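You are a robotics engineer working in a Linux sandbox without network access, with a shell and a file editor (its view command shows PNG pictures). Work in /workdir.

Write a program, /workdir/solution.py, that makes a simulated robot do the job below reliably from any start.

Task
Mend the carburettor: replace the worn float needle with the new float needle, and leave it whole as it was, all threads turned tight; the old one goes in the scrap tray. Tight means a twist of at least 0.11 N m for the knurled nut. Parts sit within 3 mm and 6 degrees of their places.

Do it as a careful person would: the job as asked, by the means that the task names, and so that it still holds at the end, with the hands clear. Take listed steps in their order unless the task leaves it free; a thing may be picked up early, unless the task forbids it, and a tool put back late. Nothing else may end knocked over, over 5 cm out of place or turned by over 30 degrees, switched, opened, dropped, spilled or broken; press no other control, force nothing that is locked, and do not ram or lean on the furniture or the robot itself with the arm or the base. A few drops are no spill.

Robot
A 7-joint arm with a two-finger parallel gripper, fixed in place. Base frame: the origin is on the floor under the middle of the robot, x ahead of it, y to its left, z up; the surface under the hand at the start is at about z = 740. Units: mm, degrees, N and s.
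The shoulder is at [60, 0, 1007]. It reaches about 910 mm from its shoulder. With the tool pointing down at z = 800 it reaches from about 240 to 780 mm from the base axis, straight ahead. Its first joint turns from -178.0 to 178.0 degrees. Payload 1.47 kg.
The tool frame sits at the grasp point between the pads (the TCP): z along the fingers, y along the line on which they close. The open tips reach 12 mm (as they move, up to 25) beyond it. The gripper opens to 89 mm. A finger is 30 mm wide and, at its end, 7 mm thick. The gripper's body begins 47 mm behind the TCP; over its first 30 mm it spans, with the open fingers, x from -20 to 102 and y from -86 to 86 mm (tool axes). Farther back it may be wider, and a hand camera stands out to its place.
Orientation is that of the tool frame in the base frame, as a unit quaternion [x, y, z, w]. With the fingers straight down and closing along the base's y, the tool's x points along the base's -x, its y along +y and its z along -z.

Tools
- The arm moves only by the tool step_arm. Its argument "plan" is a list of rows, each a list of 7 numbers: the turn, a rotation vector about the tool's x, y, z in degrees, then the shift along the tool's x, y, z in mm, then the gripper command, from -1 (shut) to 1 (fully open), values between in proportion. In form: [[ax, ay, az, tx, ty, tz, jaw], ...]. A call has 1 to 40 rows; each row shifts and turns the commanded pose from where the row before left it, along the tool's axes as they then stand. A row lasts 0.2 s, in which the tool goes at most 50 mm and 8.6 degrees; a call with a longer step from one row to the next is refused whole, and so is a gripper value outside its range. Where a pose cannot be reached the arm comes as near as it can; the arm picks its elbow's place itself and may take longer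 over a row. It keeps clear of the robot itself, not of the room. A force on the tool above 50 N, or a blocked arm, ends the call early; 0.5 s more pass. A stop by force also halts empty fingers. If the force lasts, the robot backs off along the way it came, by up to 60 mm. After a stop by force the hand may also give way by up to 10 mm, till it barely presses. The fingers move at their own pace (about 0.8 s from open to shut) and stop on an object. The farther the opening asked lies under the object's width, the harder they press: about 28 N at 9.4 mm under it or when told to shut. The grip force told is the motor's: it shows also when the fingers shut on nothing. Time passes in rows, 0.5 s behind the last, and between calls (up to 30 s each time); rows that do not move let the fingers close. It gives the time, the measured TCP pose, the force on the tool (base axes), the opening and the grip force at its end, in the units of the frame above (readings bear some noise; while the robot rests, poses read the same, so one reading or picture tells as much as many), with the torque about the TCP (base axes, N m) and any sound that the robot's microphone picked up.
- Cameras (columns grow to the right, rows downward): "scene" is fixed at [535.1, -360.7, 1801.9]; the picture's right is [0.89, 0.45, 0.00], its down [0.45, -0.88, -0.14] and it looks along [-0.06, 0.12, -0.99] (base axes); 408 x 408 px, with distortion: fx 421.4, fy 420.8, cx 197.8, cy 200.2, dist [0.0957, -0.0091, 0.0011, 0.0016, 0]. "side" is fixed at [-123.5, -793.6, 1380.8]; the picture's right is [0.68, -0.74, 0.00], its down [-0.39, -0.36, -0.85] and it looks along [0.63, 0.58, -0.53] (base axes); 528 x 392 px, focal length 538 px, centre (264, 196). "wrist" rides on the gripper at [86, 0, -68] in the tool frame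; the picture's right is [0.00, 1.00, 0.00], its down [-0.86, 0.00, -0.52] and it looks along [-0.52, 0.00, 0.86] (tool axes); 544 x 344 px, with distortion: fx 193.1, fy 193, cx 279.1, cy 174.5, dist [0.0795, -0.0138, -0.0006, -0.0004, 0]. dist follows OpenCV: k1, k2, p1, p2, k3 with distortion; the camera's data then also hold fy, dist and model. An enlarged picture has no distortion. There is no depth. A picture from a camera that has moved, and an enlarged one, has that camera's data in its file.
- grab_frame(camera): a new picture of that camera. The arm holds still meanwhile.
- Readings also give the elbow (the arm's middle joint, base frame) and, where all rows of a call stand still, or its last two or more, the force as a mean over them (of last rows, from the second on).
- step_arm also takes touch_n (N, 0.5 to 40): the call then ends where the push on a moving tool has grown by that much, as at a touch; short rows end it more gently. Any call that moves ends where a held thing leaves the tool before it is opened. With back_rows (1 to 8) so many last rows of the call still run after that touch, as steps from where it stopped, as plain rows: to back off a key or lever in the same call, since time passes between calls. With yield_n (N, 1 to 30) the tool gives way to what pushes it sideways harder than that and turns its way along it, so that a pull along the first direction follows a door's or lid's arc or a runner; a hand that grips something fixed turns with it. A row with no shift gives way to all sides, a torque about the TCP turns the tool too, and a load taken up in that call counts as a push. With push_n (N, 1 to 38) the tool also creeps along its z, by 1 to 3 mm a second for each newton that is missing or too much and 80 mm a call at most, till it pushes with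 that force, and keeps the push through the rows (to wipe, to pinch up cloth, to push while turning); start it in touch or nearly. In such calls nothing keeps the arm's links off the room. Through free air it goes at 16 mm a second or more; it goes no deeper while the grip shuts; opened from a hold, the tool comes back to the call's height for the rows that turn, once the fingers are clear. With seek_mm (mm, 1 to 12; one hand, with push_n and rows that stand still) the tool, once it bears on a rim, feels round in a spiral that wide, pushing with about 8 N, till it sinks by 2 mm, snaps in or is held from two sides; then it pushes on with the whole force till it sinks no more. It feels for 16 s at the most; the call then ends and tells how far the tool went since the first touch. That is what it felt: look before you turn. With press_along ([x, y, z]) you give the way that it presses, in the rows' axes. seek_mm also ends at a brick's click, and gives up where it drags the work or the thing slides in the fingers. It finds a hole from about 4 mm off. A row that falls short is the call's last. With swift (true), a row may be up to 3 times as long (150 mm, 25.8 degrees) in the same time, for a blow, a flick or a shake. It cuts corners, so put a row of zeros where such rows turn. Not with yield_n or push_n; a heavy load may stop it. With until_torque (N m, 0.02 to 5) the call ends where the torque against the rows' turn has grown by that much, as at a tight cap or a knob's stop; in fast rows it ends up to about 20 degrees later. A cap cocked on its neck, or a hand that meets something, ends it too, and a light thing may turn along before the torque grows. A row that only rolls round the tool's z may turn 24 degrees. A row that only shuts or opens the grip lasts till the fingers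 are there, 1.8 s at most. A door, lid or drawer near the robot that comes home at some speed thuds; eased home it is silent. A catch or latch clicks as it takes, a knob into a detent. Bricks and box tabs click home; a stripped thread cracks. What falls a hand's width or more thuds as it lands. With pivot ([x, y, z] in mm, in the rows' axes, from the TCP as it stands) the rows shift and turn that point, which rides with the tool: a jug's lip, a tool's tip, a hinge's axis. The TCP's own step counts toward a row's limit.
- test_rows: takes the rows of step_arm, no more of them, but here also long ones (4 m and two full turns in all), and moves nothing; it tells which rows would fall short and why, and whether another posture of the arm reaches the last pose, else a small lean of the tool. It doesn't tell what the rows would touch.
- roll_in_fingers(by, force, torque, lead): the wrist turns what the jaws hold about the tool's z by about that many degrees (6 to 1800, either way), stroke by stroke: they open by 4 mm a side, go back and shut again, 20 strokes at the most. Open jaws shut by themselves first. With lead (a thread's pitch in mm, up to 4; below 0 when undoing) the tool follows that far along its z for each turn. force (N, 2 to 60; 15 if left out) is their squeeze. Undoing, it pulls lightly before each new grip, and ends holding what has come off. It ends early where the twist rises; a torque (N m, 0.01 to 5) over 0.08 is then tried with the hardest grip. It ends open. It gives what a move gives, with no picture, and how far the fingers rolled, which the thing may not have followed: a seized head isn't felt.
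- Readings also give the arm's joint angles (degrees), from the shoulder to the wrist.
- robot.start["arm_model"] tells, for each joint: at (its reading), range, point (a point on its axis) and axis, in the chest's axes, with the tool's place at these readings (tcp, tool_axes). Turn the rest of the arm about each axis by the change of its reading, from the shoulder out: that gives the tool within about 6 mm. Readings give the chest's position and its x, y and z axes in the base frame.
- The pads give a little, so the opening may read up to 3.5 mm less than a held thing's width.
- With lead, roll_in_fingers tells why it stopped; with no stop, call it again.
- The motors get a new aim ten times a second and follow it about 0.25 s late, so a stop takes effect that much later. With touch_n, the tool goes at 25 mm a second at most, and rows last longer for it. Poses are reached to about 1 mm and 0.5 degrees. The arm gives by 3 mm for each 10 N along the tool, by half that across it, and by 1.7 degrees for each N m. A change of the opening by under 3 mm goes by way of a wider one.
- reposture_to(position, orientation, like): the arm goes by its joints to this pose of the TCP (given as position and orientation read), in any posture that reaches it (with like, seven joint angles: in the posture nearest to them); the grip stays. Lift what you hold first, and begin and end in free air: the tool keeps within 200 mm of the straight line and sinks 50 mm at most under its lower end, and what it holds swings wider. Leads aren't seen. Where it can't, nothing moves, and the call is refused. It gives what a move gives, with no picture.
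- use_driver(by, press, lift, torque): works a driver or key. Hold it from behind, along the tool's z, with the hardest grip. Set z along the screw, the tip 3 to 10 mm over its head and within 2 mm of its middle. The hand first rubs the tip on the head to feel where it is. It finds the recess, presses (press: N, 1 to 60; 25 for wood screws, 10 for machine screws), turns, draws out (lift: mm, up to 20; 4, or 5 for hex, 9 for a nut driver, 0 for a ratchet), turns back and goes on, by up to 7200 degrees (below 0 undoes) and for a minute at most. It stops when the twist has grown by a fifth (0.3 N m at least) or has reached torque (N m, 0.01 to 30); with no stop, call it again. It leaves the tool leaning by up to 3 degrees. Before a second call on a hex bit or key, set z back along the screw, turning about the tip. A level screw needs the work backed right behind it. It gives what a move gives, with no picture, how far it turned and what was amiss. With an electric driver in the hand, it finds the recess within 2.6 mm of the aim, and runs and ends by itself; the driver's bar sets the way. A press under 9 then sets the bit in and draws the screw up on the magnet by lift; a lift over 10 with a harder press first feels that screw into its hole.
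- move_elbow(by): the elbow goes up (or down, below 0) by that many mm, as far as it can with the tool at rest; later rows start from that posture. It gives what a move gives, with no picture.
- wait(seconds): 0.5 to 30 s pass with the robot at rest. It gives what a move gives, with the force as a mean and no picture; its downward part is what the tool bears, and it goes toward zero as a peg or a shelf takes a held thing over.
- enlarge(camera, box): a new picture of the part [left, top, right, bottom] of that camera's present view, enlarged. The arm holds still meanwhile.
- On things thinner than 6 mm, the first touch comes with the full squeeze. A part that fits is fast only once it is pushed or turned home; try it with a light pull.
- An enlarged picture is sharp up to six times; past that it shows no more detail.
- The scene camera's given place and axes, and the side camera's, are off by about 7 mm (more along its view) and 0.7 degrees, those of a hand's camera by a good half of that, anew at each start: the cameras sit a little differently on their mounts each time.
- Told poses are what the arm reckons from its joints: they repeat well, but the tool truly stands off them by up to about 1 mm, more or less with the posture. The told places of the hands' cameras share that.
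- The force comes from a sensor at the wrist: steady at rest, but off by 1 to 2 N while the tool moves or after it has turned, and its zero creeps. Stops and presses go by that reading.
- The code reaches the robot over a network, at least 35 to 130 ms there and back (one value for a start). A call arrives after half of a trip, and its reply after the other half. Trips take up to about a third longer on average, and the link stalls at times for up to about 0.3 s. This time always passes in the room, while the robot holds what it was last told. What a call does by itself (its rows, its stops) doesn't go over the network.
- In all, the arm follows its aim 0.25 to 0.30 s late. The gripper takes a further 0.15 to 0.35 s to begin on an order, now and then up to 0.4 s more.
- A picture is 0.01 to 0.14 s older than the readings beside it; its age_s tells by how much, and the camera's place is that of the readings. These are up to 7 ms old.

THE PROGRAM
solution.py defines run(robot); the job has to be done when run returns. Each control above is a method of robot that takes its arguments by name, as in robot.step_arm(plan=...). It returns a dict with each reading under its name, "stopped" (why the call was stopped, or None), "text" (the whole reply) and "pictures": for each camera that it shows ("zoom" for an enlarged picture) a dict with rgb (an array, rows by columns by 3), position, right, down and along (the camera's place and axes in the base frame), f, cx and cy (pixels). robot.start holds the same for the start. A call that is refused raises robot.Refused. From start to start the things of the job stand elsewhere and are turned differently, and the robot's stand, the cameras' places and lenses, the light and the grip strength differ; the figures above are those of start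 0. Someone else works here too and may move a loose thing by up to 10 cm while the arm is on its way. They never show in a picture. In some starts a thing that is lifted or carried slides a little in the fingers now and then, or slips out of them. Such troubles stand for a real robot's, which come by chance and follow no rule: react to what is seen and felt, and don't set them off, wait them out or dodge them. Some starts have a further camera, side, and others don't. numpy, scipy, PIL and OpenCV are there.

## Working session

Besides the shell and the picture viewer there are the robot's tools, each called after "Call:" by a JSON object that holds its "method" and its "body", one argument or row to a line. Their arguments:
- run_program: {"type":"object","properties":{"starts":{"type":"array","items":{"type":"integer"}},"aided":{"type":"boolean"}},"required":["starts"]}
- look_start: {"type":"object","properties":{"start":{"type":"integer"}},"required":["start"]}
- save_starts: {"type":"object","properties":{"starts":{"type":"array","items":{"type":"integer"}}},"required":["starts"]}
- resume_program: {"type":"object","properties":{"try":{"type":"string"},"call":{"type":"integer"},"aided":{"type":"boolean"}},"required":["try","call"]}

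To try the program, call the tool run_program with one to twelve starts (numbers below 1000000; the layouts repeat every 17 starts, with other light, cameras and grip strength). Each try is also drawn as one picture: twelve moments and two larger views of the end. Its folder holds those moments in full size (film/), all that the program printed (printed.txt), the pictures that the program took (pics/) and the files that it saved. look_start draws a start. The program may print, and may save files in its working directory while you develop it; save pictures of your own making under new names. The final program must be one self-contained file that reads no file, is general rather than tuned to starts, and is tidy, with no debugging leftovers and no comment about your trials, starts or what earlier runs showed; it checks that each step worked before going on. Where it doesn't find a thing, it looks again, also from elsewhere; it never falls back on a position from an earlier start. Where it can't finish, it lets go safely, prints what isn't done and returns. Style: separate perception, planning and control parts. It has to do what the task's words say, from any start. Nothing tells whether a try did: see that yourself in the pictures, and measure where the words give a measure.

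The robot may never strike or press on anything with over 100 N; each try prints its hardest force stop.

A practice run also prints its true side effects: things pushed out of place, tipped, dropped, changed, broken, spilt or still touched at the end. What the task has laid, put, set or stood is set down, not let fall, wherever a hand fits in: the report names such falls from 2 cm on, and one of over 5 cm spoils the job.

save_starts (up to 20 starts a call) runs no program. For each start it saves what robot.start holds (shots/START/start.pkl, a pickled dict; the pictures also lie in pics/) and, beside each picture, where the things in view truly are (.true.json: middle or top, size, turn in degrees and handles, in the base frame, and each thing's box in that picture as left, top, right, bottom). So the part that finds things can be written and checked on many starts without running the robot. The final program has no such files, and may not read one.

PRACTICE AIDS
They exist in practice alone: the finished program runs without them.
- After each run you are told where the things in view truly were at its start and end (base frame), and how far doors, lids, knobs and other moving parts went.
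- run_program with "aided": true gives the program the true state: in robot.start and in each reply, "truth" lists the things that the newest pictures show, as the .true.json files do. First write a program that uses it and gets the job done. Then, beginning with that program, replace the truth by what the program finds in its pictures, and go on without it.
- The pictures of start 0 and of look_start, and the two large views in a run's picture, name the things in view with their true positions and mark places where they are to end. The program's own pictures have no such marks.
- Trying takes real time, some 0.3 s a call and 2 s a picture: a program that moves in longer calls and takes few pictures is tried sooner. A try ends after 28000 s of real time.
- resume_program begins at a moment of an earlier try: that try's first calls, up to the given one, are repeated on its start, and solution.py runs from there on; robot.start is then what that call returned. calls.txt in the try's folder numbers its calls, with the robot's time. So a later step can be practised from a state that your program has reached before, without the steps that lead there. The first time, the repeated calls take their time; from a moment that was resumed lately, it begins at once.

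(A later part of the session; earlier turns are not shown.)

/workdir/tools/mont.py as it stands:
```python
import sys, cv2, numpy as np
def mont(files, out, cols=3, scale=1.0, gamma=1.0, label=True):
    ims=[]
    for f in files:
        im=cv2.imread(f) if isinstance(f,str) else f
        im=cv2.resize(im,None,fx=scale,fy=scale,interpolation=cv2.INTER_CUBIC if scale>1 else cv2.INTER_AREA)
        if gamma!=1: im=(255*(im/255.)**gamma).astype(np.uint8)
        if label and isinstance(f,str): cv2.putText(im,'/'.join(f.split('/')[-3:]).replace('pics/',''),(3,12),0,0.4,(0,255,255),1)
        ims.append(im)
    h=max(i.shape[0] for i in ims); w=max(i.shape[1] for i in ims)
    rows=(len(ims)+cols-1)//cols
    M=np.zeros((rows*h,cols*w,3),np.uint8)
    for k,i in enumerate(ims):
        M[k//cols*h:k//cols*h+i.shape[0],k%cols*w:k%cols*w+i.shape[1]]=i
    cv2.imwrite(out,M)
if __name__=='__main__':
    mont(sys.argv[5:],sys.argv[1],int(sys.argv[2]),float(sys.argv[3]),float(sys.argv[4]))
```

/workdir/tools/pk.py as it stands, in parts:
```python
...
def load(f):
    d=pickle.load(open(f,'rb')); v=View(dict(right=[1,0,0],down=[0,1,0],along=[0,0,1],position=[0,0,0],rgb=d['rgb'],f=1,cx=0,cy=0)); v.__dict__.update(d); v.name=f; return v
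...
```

```bash
cd /workdir && cat src/50_control.py src/52_scout.py src/42_routes.py
```

```text
# ======================================================================================================
# Control
# ======================================================================================================

class Arm:
    """Moves the tool through poses of the base frame and keeps the last readings."""

    def __init__(self, robot):
        self.robot = robot
        self.jaw = 1.0
        self.read(robot.start)
        self.aim = self.pose

    def read(self, reply):
        self.reply = reply
        self.pose = rigid(Rotation.from_quat(reply["orientation"]).as_matrix(), reply["position"])
        self.opening = reply["opening"]
        self.joints = np.array(reply["joint angles"])
        self.grip_force = reply["gripper_force"]

    @property
    def yaw(self):
        return hand_angles(self.pose)[0]

    def follow(self, poses, stride=40.0, swing=8.0, **stops):
        """Goes through the poses; tells why it stopped on the way, or None."""
        path = [self.aim]
        for pose in poses:
            last = path[-1]
            count = int(np.ceil(max(distance(last, pose) / stride, angle_between(last, pose) / swing, 1)))
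            path += [between(last, pose, done / count) for done in range(1, count + 1)]
        steps = [inverse(one) @ other for one, other in zip(path, path[1:])]
        rows = [[*Rotation.from_matrix(step[:3, :3]).as_rotvec(degrees=True).tolist(), *step[:3, 3].tolist(), self.jaw]
                for step in steps]
        for first in range(0, len(rows), 40):
            self.read(self.robot.step_arm(plan=rows[first:first + 40], **stops))
            if self.reply["stopped"]:
                self.aim = self.pose
                return self.reply["stopped"]
        self.aim = path[-1]
        return None

    def go(self, *poses, **options):
        """Goes through the poses, where nothing is expected to be in the way."""
        reason = self.follow(poses, **options)
        if reason:
            raise Mishap(f"the arm stopped: {reason}")

    def settle(self):
        """In free air: keeps the reckoned aim from drifting away from the readings."""
        astray = distance(self.aim, self.pose) > 2 or angle_between(self.aim, self.pose) > 1.5
        self.aim = between(self.aim, self.pose, 1.0 if astray else 0.1)

    def feel(self, goal, force=3.0, stride=1.5):
        """Creeps to the goal; tells whether it touched something before it got there."""
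        start = self.aim
        reason = self.follow([goal], stride, touch_n=force)
        if reason and "as much as was asked" not in reason:
            raise Mishap(f"the arm stopped: {reason}")
        if reason:
            line = place_of(goal) - place_of(start)
            self.aim = between(start, goal, (place_of(self.pose) - place_of(start)) @ line / (line @ line + 1e-9))
        return bool(reason)

    def set_opening(self, opening):
        self.jaw = float(np.clip(2 * opening / FULL_OPENING - 1, -1, 1))
        self.read(self.robot.step_arm(plan=[[0, 0, 0, 0, 0, 0, self.jaw]]))

    def reposture(self, pose, joints):
        self.read(self.robot.reposture_to(position=pose[:3, 3].tolist(), like=joints.tolist(),
                                          orientation=Rotation.from_matrix(pose[:3, :3]).as_quat().tolist()))
        self.aim = self.pose

    def raise_elbow(self):
        """The elbow drifts to the side on the way; this brings it back over the line from shoulder to wrist."""
        for _ in range(2):
            if 30 < abs(self.joints[2]) < 90:
                self.read(self.robot.move_elbow(by=200))


class Pilot:
    """Takes the hand from place to place, clear of the things in the room."""

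    def __init__(self, arm, room):
        self.arm, self.room = arm, room

    def set_opening(self, opening):
        """Moves the empty fingers, after rising as far as they need for it."""
        pose, sweep = self.arm.aim, np.linspace(self.arm.opening, opening, 6)
        while min(self.room.clearance(pose, gap) for gap in sweep) < 4 and pose[2, 3] < BENCH + 200:
            pose = shift(z=10) @ pose
        if pose is not self.arm.aim:
            self.arm.go(pose)
        self.arm.set_opening(opening)

    def travel(self, goals, load=None):
        if not self.try_travel(goals, load):
            raise Mishap("there is no clear way for the hand")

    def try_travel(self, goals, load=None):
        """Goes to the first of the goals to which there is a clear way; tells whether there was one."""
        for goal in islice(goals, 6):
            corners = route(self.room, self.arm.aim, goal, self.arm.opening, load)
            if corners:
                legs = [glide(self.room.kinematics, start, end, 30.0, 7.5)[1:] + [end, end]
                        for start, end in zip(corners, corners[1:])
                        if distance(start, end) + angle_between(start, end) > 0.1]
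                self.arm.go(*chain(*legs), goal)
                self.arm.raise_elbow()
                self.arm.settle()
                return True
        return False


Guess = namedtuple("Guess", "pose radius exact", defaults=(22.0, False))


class Scout:
    """Moves the hand camera about to find things, and notes them in the room."""

    def __init__(self, arm, eyes, room, pilot):
        self.arm, self.eyes, self.room, self.pilot = arm, eyes, room, pilot

    # ---- The first survey ----

    def survey(self):
        """Finds the bench and everything that stands on it."""
        for guess in self.carburettor_guesses():
            for hand in islice(overlooks(self.room, self.eyes.mount, place_of(guess), yaw_of(guess) + 90), 1):
                self.swing_to(hand)
                if self.note_furniture():
                    self.eyes.calibrate()
                    self.note_furniture()
                    self.note_loose_furniture()
                    self.room.put(NEW_NEEDLE, self.spot(NEW_NEEDLE, 1)[0].pose, 8)
                    self.feel_floor()
                    self.measure_carburettor()
                    return
        raise Trouble("the carburettor is nowhere to be seen")

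    def carburettor_guesses(self):
        """Its likeliest places in the first pictures, then places all round the robot."""
        matches = []
        for camera, picture in self.eyes.first.items():
            plan = Plan([self.eyes.view_of(camera, picture)], SHOULDER, 750, 5)
            matches += plan.search(CARB.shape, all_round())
        yield from (match.pose for match in sorted(matches, key=lambda match: -match.score))
        for azimuth in (0, 50, -50, 100, -100, 145, -145):
            yield upright((*SHOULDER[:2], BENCH), azimuth) @ upright((470, 0, 0), -90)

    def swing_to(self, hand):
        """Goes to a high pose by a way that passes over anything on the bench."""
        height = BENCH + 380
        self.arm.go(at_height(self.arm.aim, max(height, self.arm.aim[2, 3])))
        high = at_height(hand, max(height, hand[2, 3]))
        self.arm.reposture(high, self.room.kinematics.posture(hand))
        self.arm.go(hand)

    def note_furniture(self):
        """Notes what the camera sees from high up; tells whether the carburettor is among it."""
        room, view = self.room, self.eyes.picture()
        plan = Plan([view], place_of(view.pose), 600, 4)
        carb = plan.search(CARB.shape, all_round(step=10))[0]
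        if carb.score < 0.3:
            return False
        room.bench, room.half_width = plan.bench()
        room.bench = room.bench @ shift(x=carry(inverse(room.bench), place_of(carb.pose))[0])
        room.put(WALL, room.bench @ shift(y=room.half_width), 10)
        leaflet = plan.footprint(LEAFLET.corners, all_round(step=3, span=180), room.on_bench(plan.points(BENCH), 60))
        if leaflet.score > 0.2:
            room.put(LEAFLET, leaflet.pose, 6)
        self.note_carburettor(self.sharpen(CARB, carb.pose), 3)
        return True

    def note_loose_furniture(self):
        """Notes the tray and the block, which somebody may have moved; gives those that it sees."""
        room, view = self.room, self.eyes.picture()
        plan = Plan([view], place_of(view.pose), 500, 4)
        matches = {thing: plan.search(thing.shape, attitudes_of(thing, UPRIGHT), room.floor,
                                      allowed=room.on_bench(plan.points(room.floor), 20))[0] for thing in (TRAY, BLOCK)}
        seen = [thing for thing, match in matches.items() if match.score > 0.35]
        for thing in seen:
            room.put(thing, self.sharpen(thing, matches[thing].pose), 3)
        return seen

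    def sharpen(self, thing, pose):
        view = self.eyes.close_up(carry(pose, thing.middle), thing.radius + 20)
        return fit_outline([(view, thing.shape)], pose, (9, 9, 0, 0, 0, 10)).pose

    def note_carburettor(self, pose, margin):
        self.room.put(CARB, pose, margin)
        for part in (WORN_NEEDLE, FLOAT, CHAMBER, NUT):
            self.room.put(part, self.room.home(part), margin)

    def feel_floor(self):
        """Touches the bench, to know its height in the arm's own reckoning."""
        self.arm.set_opening(20)
        reach = tip_reach(20)
        places = (hand_pose(carry(place, (0, 0, reach + 6)), yaw_of(self.room.bench) + 90)
                  for place in free_places(self.room, NUT, UPRIGHT)[::12])
        self.pilot.travel(hand for hand in places if self.room.allows(hand, 20, caution=2.5))
        if not self.arm.feel(shift(z=-12) @ self.arm.aim, 2.0, 1.0):
            raise Trouble("the bench is not where it was seen")
        self.room.floor = self.arm.pose[2, 3] - reach
        self.arm.go(shift(z=26) @ self.arm.aim)

    def measure_carburettor(self):
        pose = at_height(self.room.poses[CARB], self.room.floor)
        top = carry(self.room.home(CHAMBER), box((-35, 35), (-29, 29), [35]))
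        views = [view for yaw in (0, 90, 180) for view in self.look(top, 70, yaw_of(pose) + yaw, [CARB, CHAMBER, NUT])]
        fit = fit_outline([(view, CARB.shape) for view in views], pose, (5, 5, 0.5, 0, 0, 4))
        if fit.support < 0.35:
            raise Trouble("the carburettor does not look as it should")
        self.note_carburettor(fit.pose, 1)

    # ---- Finding a loose part ----

    def look(self, points, radius, yaw, ignore):
        """A close picture of the points from the free side that is nearest to a yaw, in a list; or none."""
        hands = vantages(self.room, self.eyes.mount, points, 165, yaw, self.arm.opening, ignore)
        return [self.eyes.close_up(points.mean(0), radius)] if self.pilot.try_travel(hands) else []

    def look_twice(self, thing, middle, radius):
        """Close pictures of a part's place from two sides."""
        points = middle + 0.3 * thing.radius * box((-1, 1), (-1, 1), [0])
        ignore = [other for other, solids in self.room.obstacles.items()
                  if other is thing or any(solid.heights(points).max(0).min() < 2 for solid in solids)]
        views = self.look(points, radius, self.arm.yaw, ignore)
        return views and views + self.look(points, radius, self.arm.yaw + np.copysign(90, self.arm.joints[6]), ignore)

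    def overlook(self, point):
        """Takes the camera high over a point; tells whether it could."""
        return self.pilot.try_travel(overlooks(self.room, self.eyes.mount, point, yaw_of(self.room.poses[CARB]) + 90))

    def spot(self, thing, count):
        """The likeliest places of a part, as the camera sees them from high up."""
        room, eye = self.room, place_of(self.arm.pose @ self.eyes.mount)
        below = at_height(shift(*eye) @ turn("z", self.arm.yaw), room.floor)
        tiles = [self.eyes.close_up(point, 125) for point in carry(below, box((-105, 105), (-170, 170), [0]))]
        plan = Plan(tiles, eye, 340, max(1.1, thing.radius / 12))
        points = plan.points(room.floor + 6)
        allowed = room.on_bench(points, thing.radius / 2) & room.in_sight(eye, points, [thing])
        attitudes = [attitude for rest in thing.rests for attitude in attitudes_of(thing, rest, 30)]
        return plan.search(thing.shape, attitudes, room.floor, count, 2 * thing.radius, allowed)

    def inspect(self, thing, guess):
        """Looks closely round a place where the part may be."""
        room, middle = self.room, carry(guess.pose, thing.middle)
        floor, ground = room.ground(thing, guess.pose)
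        room.put(thing, guess.pose, 8)
        views = self.look_twice(thing, middle + (0, 0, 3), thing.radius + guess.radius)
        if not views:
            return MISS

        def free(points):
            return (room.distances(points, [thing]) > -1) & room.on_bench(points, thing.radius / 3)

        fit = confirm(views, thing, guess.pose) if ground == "grey" and guess.exact else MISS
        if fit is MISS and ground == "grey" and thing.period:
            fit = askew(views, thing, guess.pose)
        elif fit is MISS:
            fit = recognise(views, thing, middle, floor, ground, free, guess.radius)
        doubtful = thing is CHAMBER and fit is not MISS and is_upright(fit.pose)
        return MISS if doubtful and not has_plain_top(views, fit.pose) else fit

    def guesses(self, thing):
        """Where the part was last, its likeliest places all over the bench, and the tops of other things."""
        room = self.room
        points = list(carry(room.poses[CARB], [(0, -20, 0), (150, -60, 0), (-200, 0, 0), (-40, 110, 0), (60, -130, 0)]))
        if thing in room.poses:
            points.insert(0, place_of(room.poses[thing]))
            yield Guess(room.poses[thing], exact=True)
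        for count, point in enumerate(points):
            room.remove(thing)
            if self.overlook(point):
                self.note_loose_furniture()
                yield from (Guess(match.pose) for match in self.spot(thing, 3) if match.score > 0.3)
            if count == 0:
                yield Guess(room.home(thing), exact=True)
                yield from (Guess(at_height(pose, height), 45) for pose, height, _ in room.ledges(thing))

    def locate(self, thing):
        """Where a part is now.  The longer the search, the fainter the best likeness may be."""
        best, last = MISS, self.room.poses.get(thing, UPRIGHT)
        for count, guess in enumerate(self.guesses(thing)):
            best = max(best, self.inspect(thing, guess), key=lambda fit: fit.support)
            if best.support > max(0.47 - 0.006 * count, 0.38):
                pose = min(thing.twins(best.pose, 360), key=lambda twin: angle_between(twin, last))
                self.room.put(thing, self.room.seated(thing, pose))
                return self.room.poses[thing]
        raise Trouble(f"the {thing.name} is nowhere to be seen")

    def locate_tray(self):
        room = self.room
        points = [(0, -20, 0), (200, -40, 0), (-40, 110, 0), (-200, 0, 0)]
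        for point in [place_of(room.poses.get(TRAY, room.poses[CARB])), *carry(room.poses[CARB], points)]:
            if self.overlook(point) and TRAY in self.note_loose_furniture():
                return room.poses[TRAY]
        raise Trouble("the scrap tray is nowhere to be seen")


# ---- Ways for the hand -------------------------------------------------------------------------------

def at_height(pose, z):
    return shift(z=z - pose[2, 3]) @ pose


def glide(kinematics, start, goal, stride=14.0, swing=6.0):
    """Poses from start to goal; the hand turns the way that keeps the wrist off its ends."""
    (yaw0, tilt0), (yaw1, tilt1) = hand_angles(start), hand_angles(goal)
    change, ends = wrap(yaw1 - yaw0), [kinematics.posture(pose, 0.0) for pose in (start, goal)]
    if ends[0] is not None and ends[1] is not None:
        expected = wrap(ends[1][0] - ends[0][0]) - (ends[1][6] - ends[0][6])
        change += 360 * round((expected - change) / 360)
    count = int(np.ceil(max(distance(start, goal) / stride, np.hypot(change, tilt1 - tilt0) / swing, 1)))
    return [hand_pose(place_of(start) + s * (place_of(goal) - place_of(start)),
                      yaw0 + s * change, tilt0 + s * (tilt1 - tilt0)) for s in np.linspace(0, 1, count + 1)]


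def route(room, start, goal, opening, load=None):
    """The lowest clear way up, across and down, as its corners; `load` has points in the tool frame."""
    def clear(pose):
        return room.clearance(pose, opening) >= least and (
            load is None or room.distances(carry(pose, load)).min() > 6 and carry(pose, load)[:, 2].min() > room.floor)

    def passable(poses):
        return (all(clear(pose) for pose in poses[::-5] + poses)
                and all(room.kinematics.posture(pose, 3.0) is not None for pose in poses[3::3]))

    open_space = carry(room.bench, (0, -room.half_width / 2, 0))
    lowest = max(start[2, 3], goal[2, 3])
    tightest = np.clip(min(room.clearance(end, opening) for end in (start, goal)), 0, 4)
    heights = np.arange(lowest, max(lowest + 1, BENCH + 380), 12.0)
    for least, z in product((10, tightest), heights):
        first, last = at_height(start, z), at_height(goal, z)
        ways = [[first, last]] + [[first, *(hand_pose((*pivot[:2], z), hand_angles(end)[0]) for end in (start, goal)),
                                   last] for pivot in (place_of(start), place_of(goal), open_space)]
        for corners in ways if clear(first) and clear(last) else ():
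            if passable([pose for pair in zip(corners, corners[1:]) for pose in glide(room.kinematics, *pair)]):
                return [start, *corners, goal]
    return None


def vantages(room, mount, points, reach, yaw, opening, ignore=()):
    """Hand poses from which the camera sees the points from `reach` away or more, nearest to `yaw` first."""
    sight = (-np.sin(np.radians(20)), 0, np.cos(np.radians(20)))
    for tilt, farther in ((0, 0), (0, 55), (15, 55), (0, 130), (-15, 55), (20, 130)):
        for swing in sorted(range(-150, 181, 30), key=abs):
            hand = hand_pose((0, 0, 0), yaw + swing, tilt)
            eye = points.mean(0) - (reach + farther) * carry(hand, sight)
            hand = shift(*eye - place_of(hand @ mount)) @ hand
            if room.in_sight(eye, points, ignore).all() and room.allows(hand, opening, caution=2.5):
                yield hand


def overlooks(room, mount, point, yaw):
    """Hand poses that hold the camera high over a point, looking down."""
    for swing, (aside, tilt) in product((0, 90, -90, 180), ((0, 31), (-50, 38), (70, 20))):
        hand = hand_pose((0, 0, 0), yaw + swing, tilt)
        eye = carry(upright((*point[:2], BENCH), yaw + swing), (aside, 0, 430))
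        hand = shift(*eye - place_of(hand @ mount)) @ hand
        if room.allows(hand, FULL_OPENING, caution=2.5):
            yield hand


def turning_range(room, pose, opening, ignore):
    """The widest range of yaws, half a turn at most, through which the hand can roll at this place."""
    azimuth = bearing(place_of(pose) - SHOULDER)
    yaws = azimuth + np.arange(-145.0, 146.0, 5.0)
    for caution, needed in ((3.0, 150), (2.0, 90), (1.0, 30)):
        free = [room.allows(hand_pose(place_of(pose), yaw), opening, ignore, caution) for yaw in yaws]
        for steps in range(36, needed // 5 - 1, -1):
            firsts = [first for first in range(len(yaws) - steps) if all(free[first:first + steps + 1])]
            if firsts:
                return yaws[firsts[len(firsts) // 2]], yaws[firsts[len(firsts) // 2] + steps]
    raise Trouble("there is no room to turn the nut")
```

```bash
cd /workdir && sed -n '118,135p' runs/024_start9/log.txt | cut -c1-330; echo; sed -n '120,132p' runs/024_start9/calls.txt | cut -c1-600; cat tools/hook.py | head -70
```

```text
   # aim error [ 0.1  0.7 -0.7] [-0.1  0.  -0. ]
120 t234 step_arm follow<go<try_travel<g n16 {} p[ 418.1 -207.4  922.2] a[-119.6   -0. ] F[ 1.  -0.3 -1.4] T[0.04, 0.16, 0.0] op33.5 g0 j[ 4. 89.] 
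   # aim error [-0.3  0.6 -0.2] [-0.3 -0.  -0.3]
   # confirm chamber 0.60 [-0.2  0.2 71.9] y0 up1.00 err [0.2 0.2 0.1] d024
122 t236 step_arm set_opening<set_opening<reach_for<take n1 {} p[ 418.1 -207.4  922.2] a[-119.5   -0. ] F[ 0.8 -0.3 -1. ] T[0.04, 0.13, 0.0] op73.7 g0 j[ 4. 89.] 
123 t239 step_arm follow<go<try_travel<g n11 {} p[ 405.  -234.6  870.4] a[-89.8  -0. ] F[ 0.4  0.  -0.6] T[0.01, 0.07, 0.0] op73.7 g0 j[-0.5 55.8] 
   # aim error [-0.1  0.3 -0.3] [-0.3  0.  -0.3]
124 t241 step_arm follow<feel<land<reach_for n10 {'touch_n': 3.0} p[ 404.4 -234.2  839.9] a[-89.8  -0.1] F[-0.2 -0.1  0.1] T[0.01, -0.04, 0.0] op73.7 g0 j[-0.6 55.8] 
125 t243 step_arm set_opening<squeeze<take<g n1 {} p[ 404.8 -234.3  840.4] a[-89.8  -0. ] F[-0.2  0.3 -0.1] T[-0.03, -0.02, 0.01] op58.1 g28 j[-0.6 55.9] 
126 t244 step_arm follow<go<lift<take n5 {} p[ 404.5 -234.4  890.5] a[-89.8  -0.1] F[ 0.1  0.1 -1.2] T[-0.01, 0.02, 0.01] op58.1 g28 j[-0.9 55.9] 
   # take chamber yaw 0 tilt 0 op 58.1
127 t246 step_arm follow<go<try_travel<g n14 {} p[ 439.7 -223.6  890.4] a[-100.2    0.3] F[ 0.7  0.1 -0.1] T[-0.02, 0.08, 0.0] op45.6 g0 j[ 1.2 71. ] stopped in row 4: the force on the tool passed its limit at 50 N (the readings are from after the stop); the commanded pose is now the measured one
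   # step_arm STOPPED: stopped in row 4: the force on the tool passed its limit at 50 N (the readings are from after the stop); the commanded pose is now the measured one
   # RAISE in try_travel Mishap('the arm stopped: stopped in row 4: the force on the tool passed its limit at 50 N (the readings are from after the stop); the commanded pose is now the measured one')
128 t247 step_arm set_opening<release<recover<g n1 {} p[ 439.6 -223.6  890.4] a[-100.2    0.2] F[ 0.3 -0.1 -0.3] T[0.0, 0.04, 0.0] op45.6 g0 j[ 1.1 71. ] 
129 t248 step_arm follow<go<release<recover n3 {} p[ 440.5 -223.8  921. ] a[-100.2    0.3] F[ 0.2 -0.2 -0.2] T[0.03, 0.03, 0.0] op45.6 g0 j[ 1.  70.9] 
   # recover done
130 t251 step_arm follow<go<try_travel<g n11 {} p[ 434.1 -213.2  903.1] a[-70.    0.4] F[-0.1 -0.1  0.4] T[0.01, -0.02, 0.0] op45.6 g0 j[ 0.  40.5] 

120 233.8 s step_arm
121 233.9 s enlarge
122 235.7 s step_arm
123 238.7 s step_arm
124 241.4 s step_arm
125 242.8 s step_arm
126 244.5 s step_arm
127 245.8 s step_arm
128 246.6 s step_arm
129 247.9 s step_arm
130 250.8 s step_arm
131 250.9 s enlarge
132 254.8 s step_arm


# ---------------- dev hook
import pickle as _pk, time as _time, sys as _sys, traceback as _tb
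np.set_printoptions(precision=1,suppress=True,linewidth=200)
TRUTH={}; TAG=[None]; _N=[0]; JOB=[None]; VERB=[1]
class _Spy:
    def __init__(s,r): s._r=r; s.start=r.start; s.Refused=r.Refused; s.n=0; s.jm=0; s._t(r.start); s.last=r.start; s.log=open('log.txt','w')
    def _t(s,r):
        for t in r.get('truth',[]): TRUTH[t['name']]=dict(t,at=s.n)
    def __getattr__(s,name):
        f=getattr(s._r,name)
        def call(**kw):
            r=f(**kw); s.n+=1; s._t(r)
            fr=_sys._getframe(1); st=[]
            while fr and len(st)<4: st.append(fr.f_code.co_name); fr=fr.f_back
            if 'position' in r:
                s.last=r; s.jm=np.maximum(s.jm,np.abs(r['joint angles'])[[2,6]]); R=Rotation.from_quat(r['orientation']).as_matrix()
                s.log.write('%d t%.0f %s %s n%d %s p%s a%s F%s T%s op%.1f g%.0f j%s %s\n'%(s.n,r['time_s'],name,'<'.join(st),len(kw.get('plan',[])),{k:v for k,v in kw.items() if k not in('plan','position','orientation','like')},np.array(r['position']),np.array(hand_angles(rigid(R))),np.array(r['wrist_force']),np.round(r['wrist_torque'],2).tolist(),r['opening'],r['gripper_force'],np.array(r['joint angles'])[[2,6]],(r.get('stopped') or '').replace('the force on the tool changed by as much as was asked; the commanded pose now lies on the row\'s line, as far along as the tool got','TOUCH'))); s.log.flush()
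            if r.get('stopped') and 'as was asked' not in str(r['stopped']) and 'torque' not in str(r['stopped']): say('%s STOPPED: %s'%(name,r['stopped']))
            if 'sound' in r.get('text','').lower() or r.get('sound'): say('SOUND',r.get('sound') or r['text'][-200:])
            return r
        return call
_SAID=[]
def say(*a):
    m='[%d t%.0f] '%(SPY[0].n,SPY[0].last.get('time_s',0))+' '.join(map(str,a)); open('said.txt','a').write(m+'\n')
    if any(k in m for k in('END','Traceback','File ','SOUND','STOPPED')): print(m[:700])
    SPY[0].log.write('   # '+' '.join(map(str,a))+'\n')
def _save(v,cam):
    d=dict(v.__dict__); d['truth']={k:t for k,t in TRUTH.items()}; d['cam']=cam; d['call']=SPY[0].n
    if JOB[0]: d['poses']={k.name:p for k,p in JOB[0].room.poses.items()}; d['floor']=JOB[0].room.floor
    fr=_sys._getframe(2); tag=fr.f_code.co_name
    while tag in('look','look_twice','<listcomp>','<genexpr>'): fr=fr.f_back; tag=fr.f_code.co_name
    th=fr.f_locals.get('thing'); tag+='_'+th.name.replace(' ','') if th else ''
    name='d%03d_%s'%(_N[0],TAG[0] or tag); _N[0]+=1
    _pk.dump(d,open(name+'.pkl','wb')); v.name=name
    return v
SPY=[None]
_p,_c=Eyes.picture,Eyes.close_up
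Eyes.picture=lambda s,camera='wrist':_save(_p(s,camera),camera)
Eyes.close_up=lambda s,point,radius,camera='wrist':_save(_c(s,point,radius,camera),camera)
def spy(robot):
    SPY[0]=_Spy(robot); return SPY[0]
def true_pose(name):
    t=TRUTH[name]; return upright((*t['centre'][:2],t['foot_top_z'][0]),t['yaw'])
_TN={'nut':'knurled nut','chamber':'float chamber','float':'float','new needle':'new float needle','worn needle':'worn float needle','scrap tray':'scrap tray','needle block':'needle block','leaflet':'carburettor leaflet'}
def rel(p):
    r=JOB[0].room; C=r.poses.get(CARB,np.eye(4)); q=inverse(C)@p
    return '%s y%.0f up%.2f'%(q[:3,3],yaw_of(q),q[2,2])
def terr(thing,pose):
    t=TRUTH.get(_TN.get(thing.name))
    if not t or pose is None or t['at']<SPY[0].n-1 or 'centre' not in t: return ''
    return 'err %s'%(carry(pose,thing.middle)-t['centre'])
def _wrap(owner,name,post):
    f=getattr(owner,name) if not isinstance(owner,dict) else owner[name]
    def g(*a,**k):
        t0=_time.process_time()
        try: r=f(*a,**k)
        except Trouble as e:
            if not getattr(e,'said',0): say('RAISE in',name,repr(e)); e.said=1
            raise
        m=post(r,*a,**k)
        if m: say(name,m)
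        return r
    if isinstance(owner,dict): owner[name]=g
    else: setattr(owner,name,g)
```

```bash
cd /workdir && cat src/32_outline.py src/24_things.py src/20_parts.py
```

```text
# ---- Fitting the outline of a known shape ------------------------------------------------------------

Fit = namedtuple("Fit", "pose support")
MISS = Fit(None, 0.0)
Rim = namedtuple("Rim", "view points pixels normals cues weights")


def may_cover(solid, other):
    """Whether the other solid can hide a part of this one's outline."""
    above = (solid.facing * other.corners[:, 2]).min() >= solid.facing * solid.corners[0, 2]
    return other is not solid and not other.facing and above


def rim_of(view, solids, pose, spacing=5.0):
    """Visible points on the outlines of the solids, with their pixels and outward normals."""
    placed = [carry(pose, solid.corners) for solid in solids]
    drawn = [view.project(corners) for corners in placed]
    masks = [view.mask([pixels]) for pixels in drawn]
    eye = carry(inverse(pose), place_of(view.pose))
    found = [(np.zeros((0, 3)), np.zeros((0, 2)), np.zeros((0, 2)), np.zeros((0, 3)), np.zeros((0, 1)))]
    for solid, corners, pixels in zip(solids, placed, drawn):
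        towards = eye - solid.corners[0]
        if solid.cue is None or solid.facing and solid.facing * towards[2] < 0.3 * np.linalg.norm(towards):
            continue
        order = cv2.convexHull(pixels.astype(np.float32), returnPoints=False)[:, 0]
        ring, flat = corners[np.r_[order, order[0]]], pixels[np.r_[order, order[0]]]
        edges = np.diff(flat, axis=0)
        lengths = np.linalg.norm(edges, axis=1) + 1e-9
        ends = np.cumsum(lengths)
        marks = np.linspace(0, ends[-1], int(np.clip(ends[-1] / spacing, 16, 160)), endpoint=False) + 1e-3
        edge = np.searchsorted(ends, marks)
        share = (1 - (ends[edge] - marks) / lengths[edge])[:, None]
        points = ring[edge] * (1 - share) + ring[edge + 1] * share
        at = view.project(points)
        normals = edges[edge, ::-1] * (1, -1) / lengths[edge, None]
        normals *= np.sign(((at - at.mean(0)) * normals).sum())
        seen = view.shows(at, 2) & ~view.lookup(view.hidden, at)
        for other, mask in zip(solids, masks):
            if may_cover(solid, other):
                seen &= ~view.lookup(mask, at + 1.5 * normals)
        found.append((points[seen], at[seen], normals[seen], np.tile(solid.cue, (seen.sum(), 1)),
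                      np.full((seen.sum(), 1), len(marks) ** -0.5)))
    return Rim(view, *map(np.vstack, zip(*found)))


def edge_strength(rim, reach, width):
    """For each rim point and each pixel along its normal: how well an edge of its kind shows (0 to 1)."""
    pad = int(3 * width) + 1
    offsets = np.arange(-reach - pad, reach + pad + 1)
    at = (rim.pixels[:, None] + offsets[:, None] * rim.normals[:, None]).astype(np.float32)
    colours = cv2.remap(rim.view.logs, at[..., 0], at[..., 1], cv2.INTER_LINEAR, borderMode=cv2.BORDER_REPLICATE)
    taps = np.arange(-pad, pad + 1)
    kernel = -taps * np.exp(-0.5 * (taps / width) ** 2)
    steps = cv2.filter2D(colours, -1, (2 * kernel / np.abs(kernel).sum())[None])[:, pad:-pad]
    signed = np.einsum("nmc,nc->nm", steps, rim.cues)
    unsigned = np.linalg.norm(steps + 3 * (steps - steps.mean(2, keepdims=True)), axis=2) * 3
    strength = np.maximum(np.where(rim.cues.any(1)[:, None], signed, unsigned), 0)
    return strength / (1 + strength)


def fit_outline(sights, pose, spread, axes=np.eye(3)):
    """Moves a shape till its outline lies on edges of the pictures.

    sights are pairs of a view and solids; spread is how far the pose may be off along and about the axes.
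    """
    spread = np.array(spread, float)
    random = np.random.default_rng(0)
    total = np.zeros(6)

    def nudge(amounts):
        step = amounts * spread
        spin = Rotation.from_rotvec(axes @ step[3:], degrees=True).as_matrix()
        return rigid(spin, place_of(pose) + axes @ step[:3] - spin @ place_of(pose))

    for scale in (1.0, 0.5, 0.2, 0.0, 0.0, 0.0):
        rims = [rim for rim in (rim_of(view, solids, pose) for view, solids in sights) if len(rim.points)]
        if not rims:
            return Fit(pose, 0.0)
        slopes = np.vstack([np.column_stack([
            ((rim.view.project(carry(nudge(0.01 * unit), rim.points)) - rim.pixels) * rim.normals).sum(1) / 0.01
            for unit in np.eye(6)]) for rim in rims])
        reach = int(np.clip(scale * np.linalg.norm(slopes, axis=1).max(), 4, 90))
        strength = np.vstack([edge_strength(rim, reach, max(1.0, reach / 14)) for rim in rims])
        rows = np.arange(len(slopes))
        if scale:
            step = np.zeros(6)
            for size in scale * np.array([1.0, 0.4, 0.15]):
                tries = step + np.vstack([np.zeros(6), random.uniform(-size, size, (1200, 6))]) * (spread > 0)
                columns = np.clip(np.rint(tries @ slopes.T).astype(int) + reach, 0, 2 * reach)
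                scores = strength[rows, columns].mean(1) - 0.01 * ((total + tries) ** 2).sum(1)
                step = tries[scores.argmax()]
        else:
            peak = 1 + (strength * np.exp(-0.5 * (np.arange(-reach, reach + 1) / 4) ** 2))[:, 1:-1].argmax(1)
            left, middle, right = (strength[rows, peak + k] for k in (-1, 0, 1))
            gaps = peak - reach + np.clip((right - left) / np.maximum(4 * middle - 2 * left - 2 * right, 1e-6), -1, 1)
            weighted = slopes.T * (middle ** 2 / (1 + gaps ** 2))
            step = np.linalg.solve(weighted @ slopes + 2 * np.eye(6), weighted @ gaps - 2 * total)
        pose = nudge(step) @ pose
        total += step
    weights = np.vstack([rim.weights for rim in rims])[:, 0]
    return Fit(pose, float(np.average(strength[:, reach - 1:reach + 2].max(1), weights=weights)))


def attitudes_of(thing, rest, step=15):
    """The ways in which a thing can be turned while it rests like this."""
    span = thing.period or step if abs(rest[2, 2]) > 0.9 else 360
    return all_round(rest, step, span)


def recognise(views, thing, near, floor, ground, free, radius=25.0):
    """The thing's likeliest pose at rest close to a point; the support counts colours and edges."""
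    plan = Plan(views, near, radius + 2 * thing.radius, thing.radius / 22, ground)
    shape, allowed, fits = against(ground, thing.shape), free(plan.points(floor + 2)), []
    for rest in thing.rests:
        match = plan.search(shape, attitudes_of(thing, rest), floor, allowed=allowed)[0]
        if match.score > 0.15:
            slack = 2 + thing.radius / 15
            fit = fit_outline([(view, shape) for view in views], match.pose, (slack, slack, 0.2, 0, 0, 10))
            fits.append(Fit(fit.pose, (match.score + fit.support) / 2))
    return max(fits, key=lambda fit: fit.support + 0.04 * is_upright(fit.pose), default=MISS)


def confirm(views, thing, pose):
    """The thing's pose by its edges alone, where it is expected on another thing."""
    lean = 3 if thing.period else 0
    fit = fit_outline([(view, against("grey", thing.shape)) for view in views], pose, (3, 3, 2, lean, lean, lean))
    return Fit(fit.pose, fit.support + 0.1) if fit.support > 0.42 else MISS


def askew(views, thing, pose):
    """The pose of a big part that lies crookedly on the carburettor."""
    middle = shift(*thing.middle)
    sights = [(view, moved(inverse(middle), against("grey", thing.shape))) for view in views]
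    starts = [shift(*carry(pose, thing.middle) + (0, 0, 6)) @ attitude for attitude in attitudes_of(thing, UPRIGHT)]
    fit = max((fit_outline(sights, start, (10, 10, 6, 10, 10, 8)) for start in starts), key=lambda fit: fit.support)
    fit = fit_outline(sights, fit.pose, (3, 3, 3, 5, 5, 3))
    return Fit(fit.pose @ inverse(middle), fit.support + 0.08)


def has_plain_top(views, pose):
    """Tells the chamber from the open bowl, which has the same outline but is full of edges."""
    x, y = np.meshgrid(np.arange(-30.0, 31), np.arange(-24.0, 25))
    points, shares = carry(pose, np.dstack([x, y, np.full(x.shape, 33.1)])), []
    for view in views:
        colours = view.lookup(cv2.blur(view.logs, (3, 3)), view.project(points))
        slopes = np.linalg.norm(np.dstack(np.gradient(colours, axis=(0, 1))), axis=2)
        shares.append((slopes[np.hypot(x, y) > 13] > 0.06).mean())
    return np.mean(shares) < 0.33


def pose_in_hand(view, thing, frame):
    """The hand's pose in the frame of the part that it holds; parts slide and swivel between the pads."""
    middle, swivel = shift(*thing.middle), 6 if thing.period else 0
    fit = fit_outline([(view, moved(inverse(middle), thing.shape))], view.hand @ inverse(frame) @ middle,
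                      (8, 0, 8, 0, swivel, 0), view.hand[:3, :3])
    return Fit(middle @ inverse(fit.pose) @ view.hand, fit.support)


def tip_astray(view, pose):
    """How far the new needle's red tip shows from where it would at this pose."""
    tip, body = (view.mask([view.project(carry(pose, solid.corners))]) for solid in NEW_NEEDLE.shape[:2])
    red = ((view.materials[..., list(TINTS).index("red")] > 0.5) & ~view.hidden).astype(np.uint8)
    expected, seen = np.argwhere(tip & ~body), np.argwhere(cv2.morphologyEx(red, cv2.MORPH_OPEN, np.ones((3, 3))))
    if not len(seen) or not len(expected):
        return np.inf
    return float(abs(np.median(seen[:, 0]) - np.median(expected[:, 0]))) / view.pixels_per_mm(place_of(pose))


# How the hand may hold a part.  A grip has the hand's pose in the part's frame, the openings when shut and
# open, and a rank, lowest first.  A pinch is a line of the part along which the fingers can close, and the
# points of its sides that they can take.
Grip = namedtuple("Grip", "frame width gap rank", defaults=(0,))
Pinch = namedtuple("Pinch", "axis width points")


@dataclass(eq=False)
class Thing:
    name: str
    bulk: list                  # convex solids that the hand keeps clear of
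    shape: list = ()
    period: float = 180.0       # a turn about its z by this much leaves it the same; 0 if it is round
    tumbles: tuple = ()         # turns from upright after which it can also rest
    lean: float = 18.0          # how far it may lean when it is let go
    grips: tuple = ()           # for taking it off the carburettor and fitting it
    pinches: tuple = ()         # for any other move
    home: np.ndarray = None     # its place on the carburettor
    draw: float = 30.0          # how far it rises to come clear of that place
    posts: float = 0.0          # how high over the bench the open fingers land there
    ledge: tuple = None         # height and material of its top, on which a loose part can lie

    @cached_property
    def corners(self):
        return np.vstack(self.bulk)

    @cached_property
    def middle(self):
        return (self.corners.min(0) + self.corners.max(0)) / 2

    @cached_property
    def radius(self):
        return float(np.linalg.norm(self.corners - self.middle, axis=1).max())

    def resting(self, attitude):
        """Its pose on a point of a level surface when it is turned like this."""
        spin = rigid(attitude[:3, :3])
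        return shift(*-carry(spin, self.middle)[:2], -carry(spin, self.corners)[:, 2].min()) @ spin

    @cached_property
    def rests(self):
        return [UPRIGHT] + [self.resting(tumble) for tumble in self.tumbles]

    def leanings(self, rest):
        """A rest, then poses on an edge from which the part settles into that rest."""
        leans = product("xy", (self.lean, -self.lean)) if self.lean else ()
        return [rest] + [self.resting(turn(axis, angle) @ rest) for axis, angle in leans]

    def twins(self, pose, step=15):
        """The poses that cannot be told from this one; a round thing's lie `step` apart."""
        return [pose @ turn("z", angle) for angle in np.arange(0, 360, self.period or step)]


def from_above(position, yaws, width, gap, rank=0):
    return [Grip(hand_pose(position, yaw), width, gap, rank) for yaw in yaws]


X, Y, Z = np.eye(3)
ON_SIDE, ON_END, ON_HEAD = turn("x", 90), turn("y", 90), turn("y", 180)

NUT = Thing("nut", [lathed((11, 0), (11, 14), count=12)], NUT_SHAPE, 0, (ON_END, ON_HEAD),
            grips=from_above((0, 0, 27), [0], 22, 34), home=shift(z=107),
            pinches=[Pinch(Y, 22, [(0, 0, 9), (0, 0, 6)]), Pinch(Z, 14, [(0, 0, 7)])])
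CHAMBER = Thing("chamber", [box((-35, 35), (-29, 29), (0, 33.1)), lathed((7.5, 33), (7.5, 35), count=8)],
                CHAMBER_SHAPE, 180, (ON_SIDE, ON_END, ON_HEAD),
                grips=from_above((0, 0, 29), [0, 180], 58, 74) + from_above((0, 0, 26), [90, -90], 70, 84, 1),
                home=shift(z=72), draw=50, ledge=(33.1, "grey"),
                pinches=[Pinch(Y, 58, [(0, 0, z) for z in (17, 26, 8)]),
                         Pinch(X, 70, [(0, 0, z) for z in (17, 26, 8)])])
FLOAT = Thing("float", [box((-24.7, 26.5), (-22.5, 22.5), (0, 24))], FLOAT_SHAPE, 360,
              (ON_SIDE, turn("x", -90), ON_END, turn("y", -90), ON_HEAD),
              grips=from_above((-6, 0, 33), [0, 180], 45, 57), home=shift(z=72), draw=50,
              pinches=[Pinch(Y, 45, [(x, 0, 12) for x in (-7, 2, -17)]),
                       Pinch(X, 51, [(0.8, 0, 15)]), Pinch(Z, 24, [(-8, y, 12) for y in (-16, 16)])])
NEW_NEEDLE = Thing("new needle", [lathed((3.5, 0), (3.5, 20), count=12)], NEW_NEEDLE_SHAPE, 0, (ON_END,), 0,
                   grips=from_above((8, 0, 36.5), [0], 7, 20) + from_above((8, 0, 36.5), [180], 7, 20, 1),
                   home=shift(16.1, 0, 72), posts=84,
                   pinches=[Pinch(Y, 7, [(0, 0, z) for z in (14, 10, 6)]), Pinch(Z, 20, [(0, 0, 10)])])
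WORN_NEEDLE = replace(NEW_NEEDLE, name="worn needle", shape=WORN_NEEDLE_SHAPE)

CARB = Thing("carburettor", [box((-75, 55), (-40, 40), (0, 6)), box((-56, -40), (-31, 31), (0, 67)),
                             box((-45, 52), (-19, 19), (30, 69)), box((-20, 20), (-20, 20), (0, 32)),
                             box((-38, 38), (-32, 32), (64, 72)), box((-33, 33), (-27, 27), (72, 78)),
                             box((-30, 25), (-43, 0), (40, 62)), lathed((5.5, 72), (5.5, 101), (3, 114), count=8),
                             box((10, 30), (-15, 15), (72, 84))],
             CARB_SHAPE, 360, ledge=(72, "grey"))
BLOCK = Thing("needle block", [box((-35, 35), (-28, 28), (0, 20))],
              [Solid(box((-35, 35), (-28, 28), (0, 20)), RED, "brown")], ledge=(20, "brown"))
TRAY = Thing("scrap tray", [box((47 * s, 55 * s), (-43, 43), (0, 25)) for s in (-1, 1)]
             + [box((-55, 55), (35 * s, 43 * s), (0, 25)) for s in (-1, 1)] + [box((-50, 50), (-38, 38), (0, 4))],
             [Solid(rounded((-55, 55), (-42.5, 42.5), (25,), 13), WARM, "brass")], ledge=(4, "brass"))
LEAFLET = Thing("leaflet", [np.array([[x, y, z] for x in (-210, 210) for y, z in ((-97, 0), (97, 0), (0, 266))])])
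WALL = Thing("wall", [box((-2000, 2000), (0, 300), (0, 1500))])


# ======================================================================================================
# The parts and the hand
# ======================================================================================================
# Each thing has its origin under its middle.  The carburettor's lies on the bench under the stud, with
# x toward its mouth; chamber and float have the same axes when they are fitted.

BENCH = 740.0
SHOULDER = np.array([60.0, 0.0, 1007.0])
FULL_OPENING = 89.0
UPRIGHT = np.eye(4)


def tip_reach(opening):
    """How far the finger tips reach beyond the TCP: they swing on 55 mm links."""
    return float(np.sqrt(55.0 ** 2 - (opening / 2 - 9.0) ** 2) - 30.0)
```

```bash
cd /workdir && python3 tools/pk.py v/a.png 3 1 runs/024_start9/d026* runs/024_start9/d027* runs/024_start9/d035* runs/024_start9/d036* runs/024_start9/d024* runs/024_start9/d037*; python3 - <<'E'
import pickle
d=pickle.load(open('runs/024_start9/d035_inspect_chamber.pkl','rb')) if 0 else None
E
cat src/22_shapes.py
```

```text
# What the cameras look for: convex solids and flat marks, each with a cue and a material.  A cue weighs
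# the logarithms of red, green and blue so that the sum is higher inside the outline than outside; ANY
# takes every edge.  A material's tint is the logarithm of red and of blue over green, less the bench's.
WARM, RED, BLUE = (5, 0, -5), (12, -12, 0), (-5, 0, 5)
DARK, LIGHT, ANY = (-1.5, -1.5, -1.5), (1.5, 1.5, 1.5), (0, 0, 0)
BENCH_TINT = (-0.15, -0.22)
TINTS = dict(bench=(0, 0), blue=(-0.02, 0.33), grey=(0.2, 0.06), cream=(0.27, -0.19), brass=(0.39, -0.64),
             brown=(0.46, -0.18), red=(0.9, 0.1))
Solid = namedtuple("Solid", "corners cue material facing", defaults=(None, 0))


def mark(corners, cue, facing=1, material=None):
    """A flat outline that shows only from above (facing 1) or only from below (-1)."""
    return Solid(corners, cue, material, facing)


def moved(pose, solids):
    return [solid._replace(corners=carry(pose, solid.corners)) for solid in solids]


def mirrored(solids):
    return solids + [solid._replace(corners=solid.corners * (1, -1, 1)) for solid in solids]


def against(ground, solids):
    """The solids as they show before a ground: where a colour gives no cue there, any edge has to do."""
    def stands_out(solid):
        return ground == "bench" or solid.material == "red" or ground == "grey" and solid.cue == WARM

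    return [solid if solid.cue is None or stands_out(solid) else
            solid._replace(cue=ANY, material=None if solid.material == ground else solid.material) for solid in solids]


def finger_shape(opening, cue=None):
    half, tip = opening / 2, tip_reach(opening)

    def slab(width, inner, outer, start, end, radius):
        flat = rounded((-width, width), (tip - start, tip - end), (half + inner, half + outer), radius, 4)
        return flat[:, [0, 2, 1]]

    return mirrored([Solid(slab(14.5, 0, 2.5, 33, 1.4, 2.2), cue), Solid(slab(16, 2, 6.9, 35, 0.7, 2.7), cue),
                     Solid(slab(8, 6, 13.9, 45, 10.7, 1), cue), Solid(slab(17, -2, 30, 70, 29, 1), None)])


def needle_shape(cue, body, tip):
    return [Solid(lathed((0.9, 0), (2.7, 2.8)), cue, tip),
            Solid(lathed((2.7, 2.8), (3.5, 4.4), (3.5, 16.8), (2.0, 17.7)), cue, body),
            Solid(lathed((2.0, 17.7), (2.0, 20.1)), cue, body)]


NUT_SHAPE = [Solid(lathed((10.7, 4.2), (10.7, 13.2), (10.2, 14)), WARM, "brass"),
             Solid(lathed((8.3, 0), (8.3, 4.2)), WARM), mark(lathed((10.2, 14)), ANY), mark(lathed((3, 0)), DARK, -1)]
CHAMBER_TOP = [mark(rounded((-35, 35), (-29, 29), (33.1,), 7), ANY, material="grey")]
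CHAMBER_SHAPE = [Solid(rounded((-35, 35), (-29, 29), (0, 33.1), 7), ANY, "grey"), *CHAMBER_TOP,
                 mark(lathed((7.5, 35)), ANY), mark(rounded((-33, 33), (-27, 27), (0,), 5.5), DARK, -1)]
FLOAT_SHAPE = mirrored([Solid(pebble((-24.7, 9), (8.1, 22.5), (0.2, 23.8), 4.3), WARM, "cream"),
                        Solid(box((6.4, 26.3), (8.1, 10), (20.6, 22.7)), WARM, "brass"),
                        Solid(box((24.3, 26.3), (8.1, 10), (8.3, 22.7)), WARM)]) + [
    Solid(box((10.9, 21.3), (-9, 9), (21.1, 22.1)), WARM, "brass"),
    Solid(lathed((1.2, -16), (1.2, 16), at=(25.3, 8.3), count=12)[:, [0, 2, 1]], LIGHT)]
NEW_NEEDLE_SHAPE = needle_shape(RED, "grey", "red") + [mark(lathed((3.5, 16.8)), LIGHT), mark(lathed((2, 20.1)), ANY)]
WORN_NEEDLE_SHAPE = needle_shape(RED, "brown", "brown")
BODY_SHAPE = [Solid(box((-74.5, 54.7), (-40, 40), (0, 6)), BLUE, "blue"),
              Solid(box((-55.3, -50.3), (-30, 30), (5, 66)), BLUE),
              Solid(box((-50, 52), (-18, 18), (32, 68)), None, "grey"),
              Solid(rounded((-37, 37), (-31, 31), (66, 72), 7), None)]
CARB_SHAPE = BODY_SHAPE + moved(shift(z=72), CHAMBER_TOP) + moved(shift(z=107), NUT_SHAPE)
```

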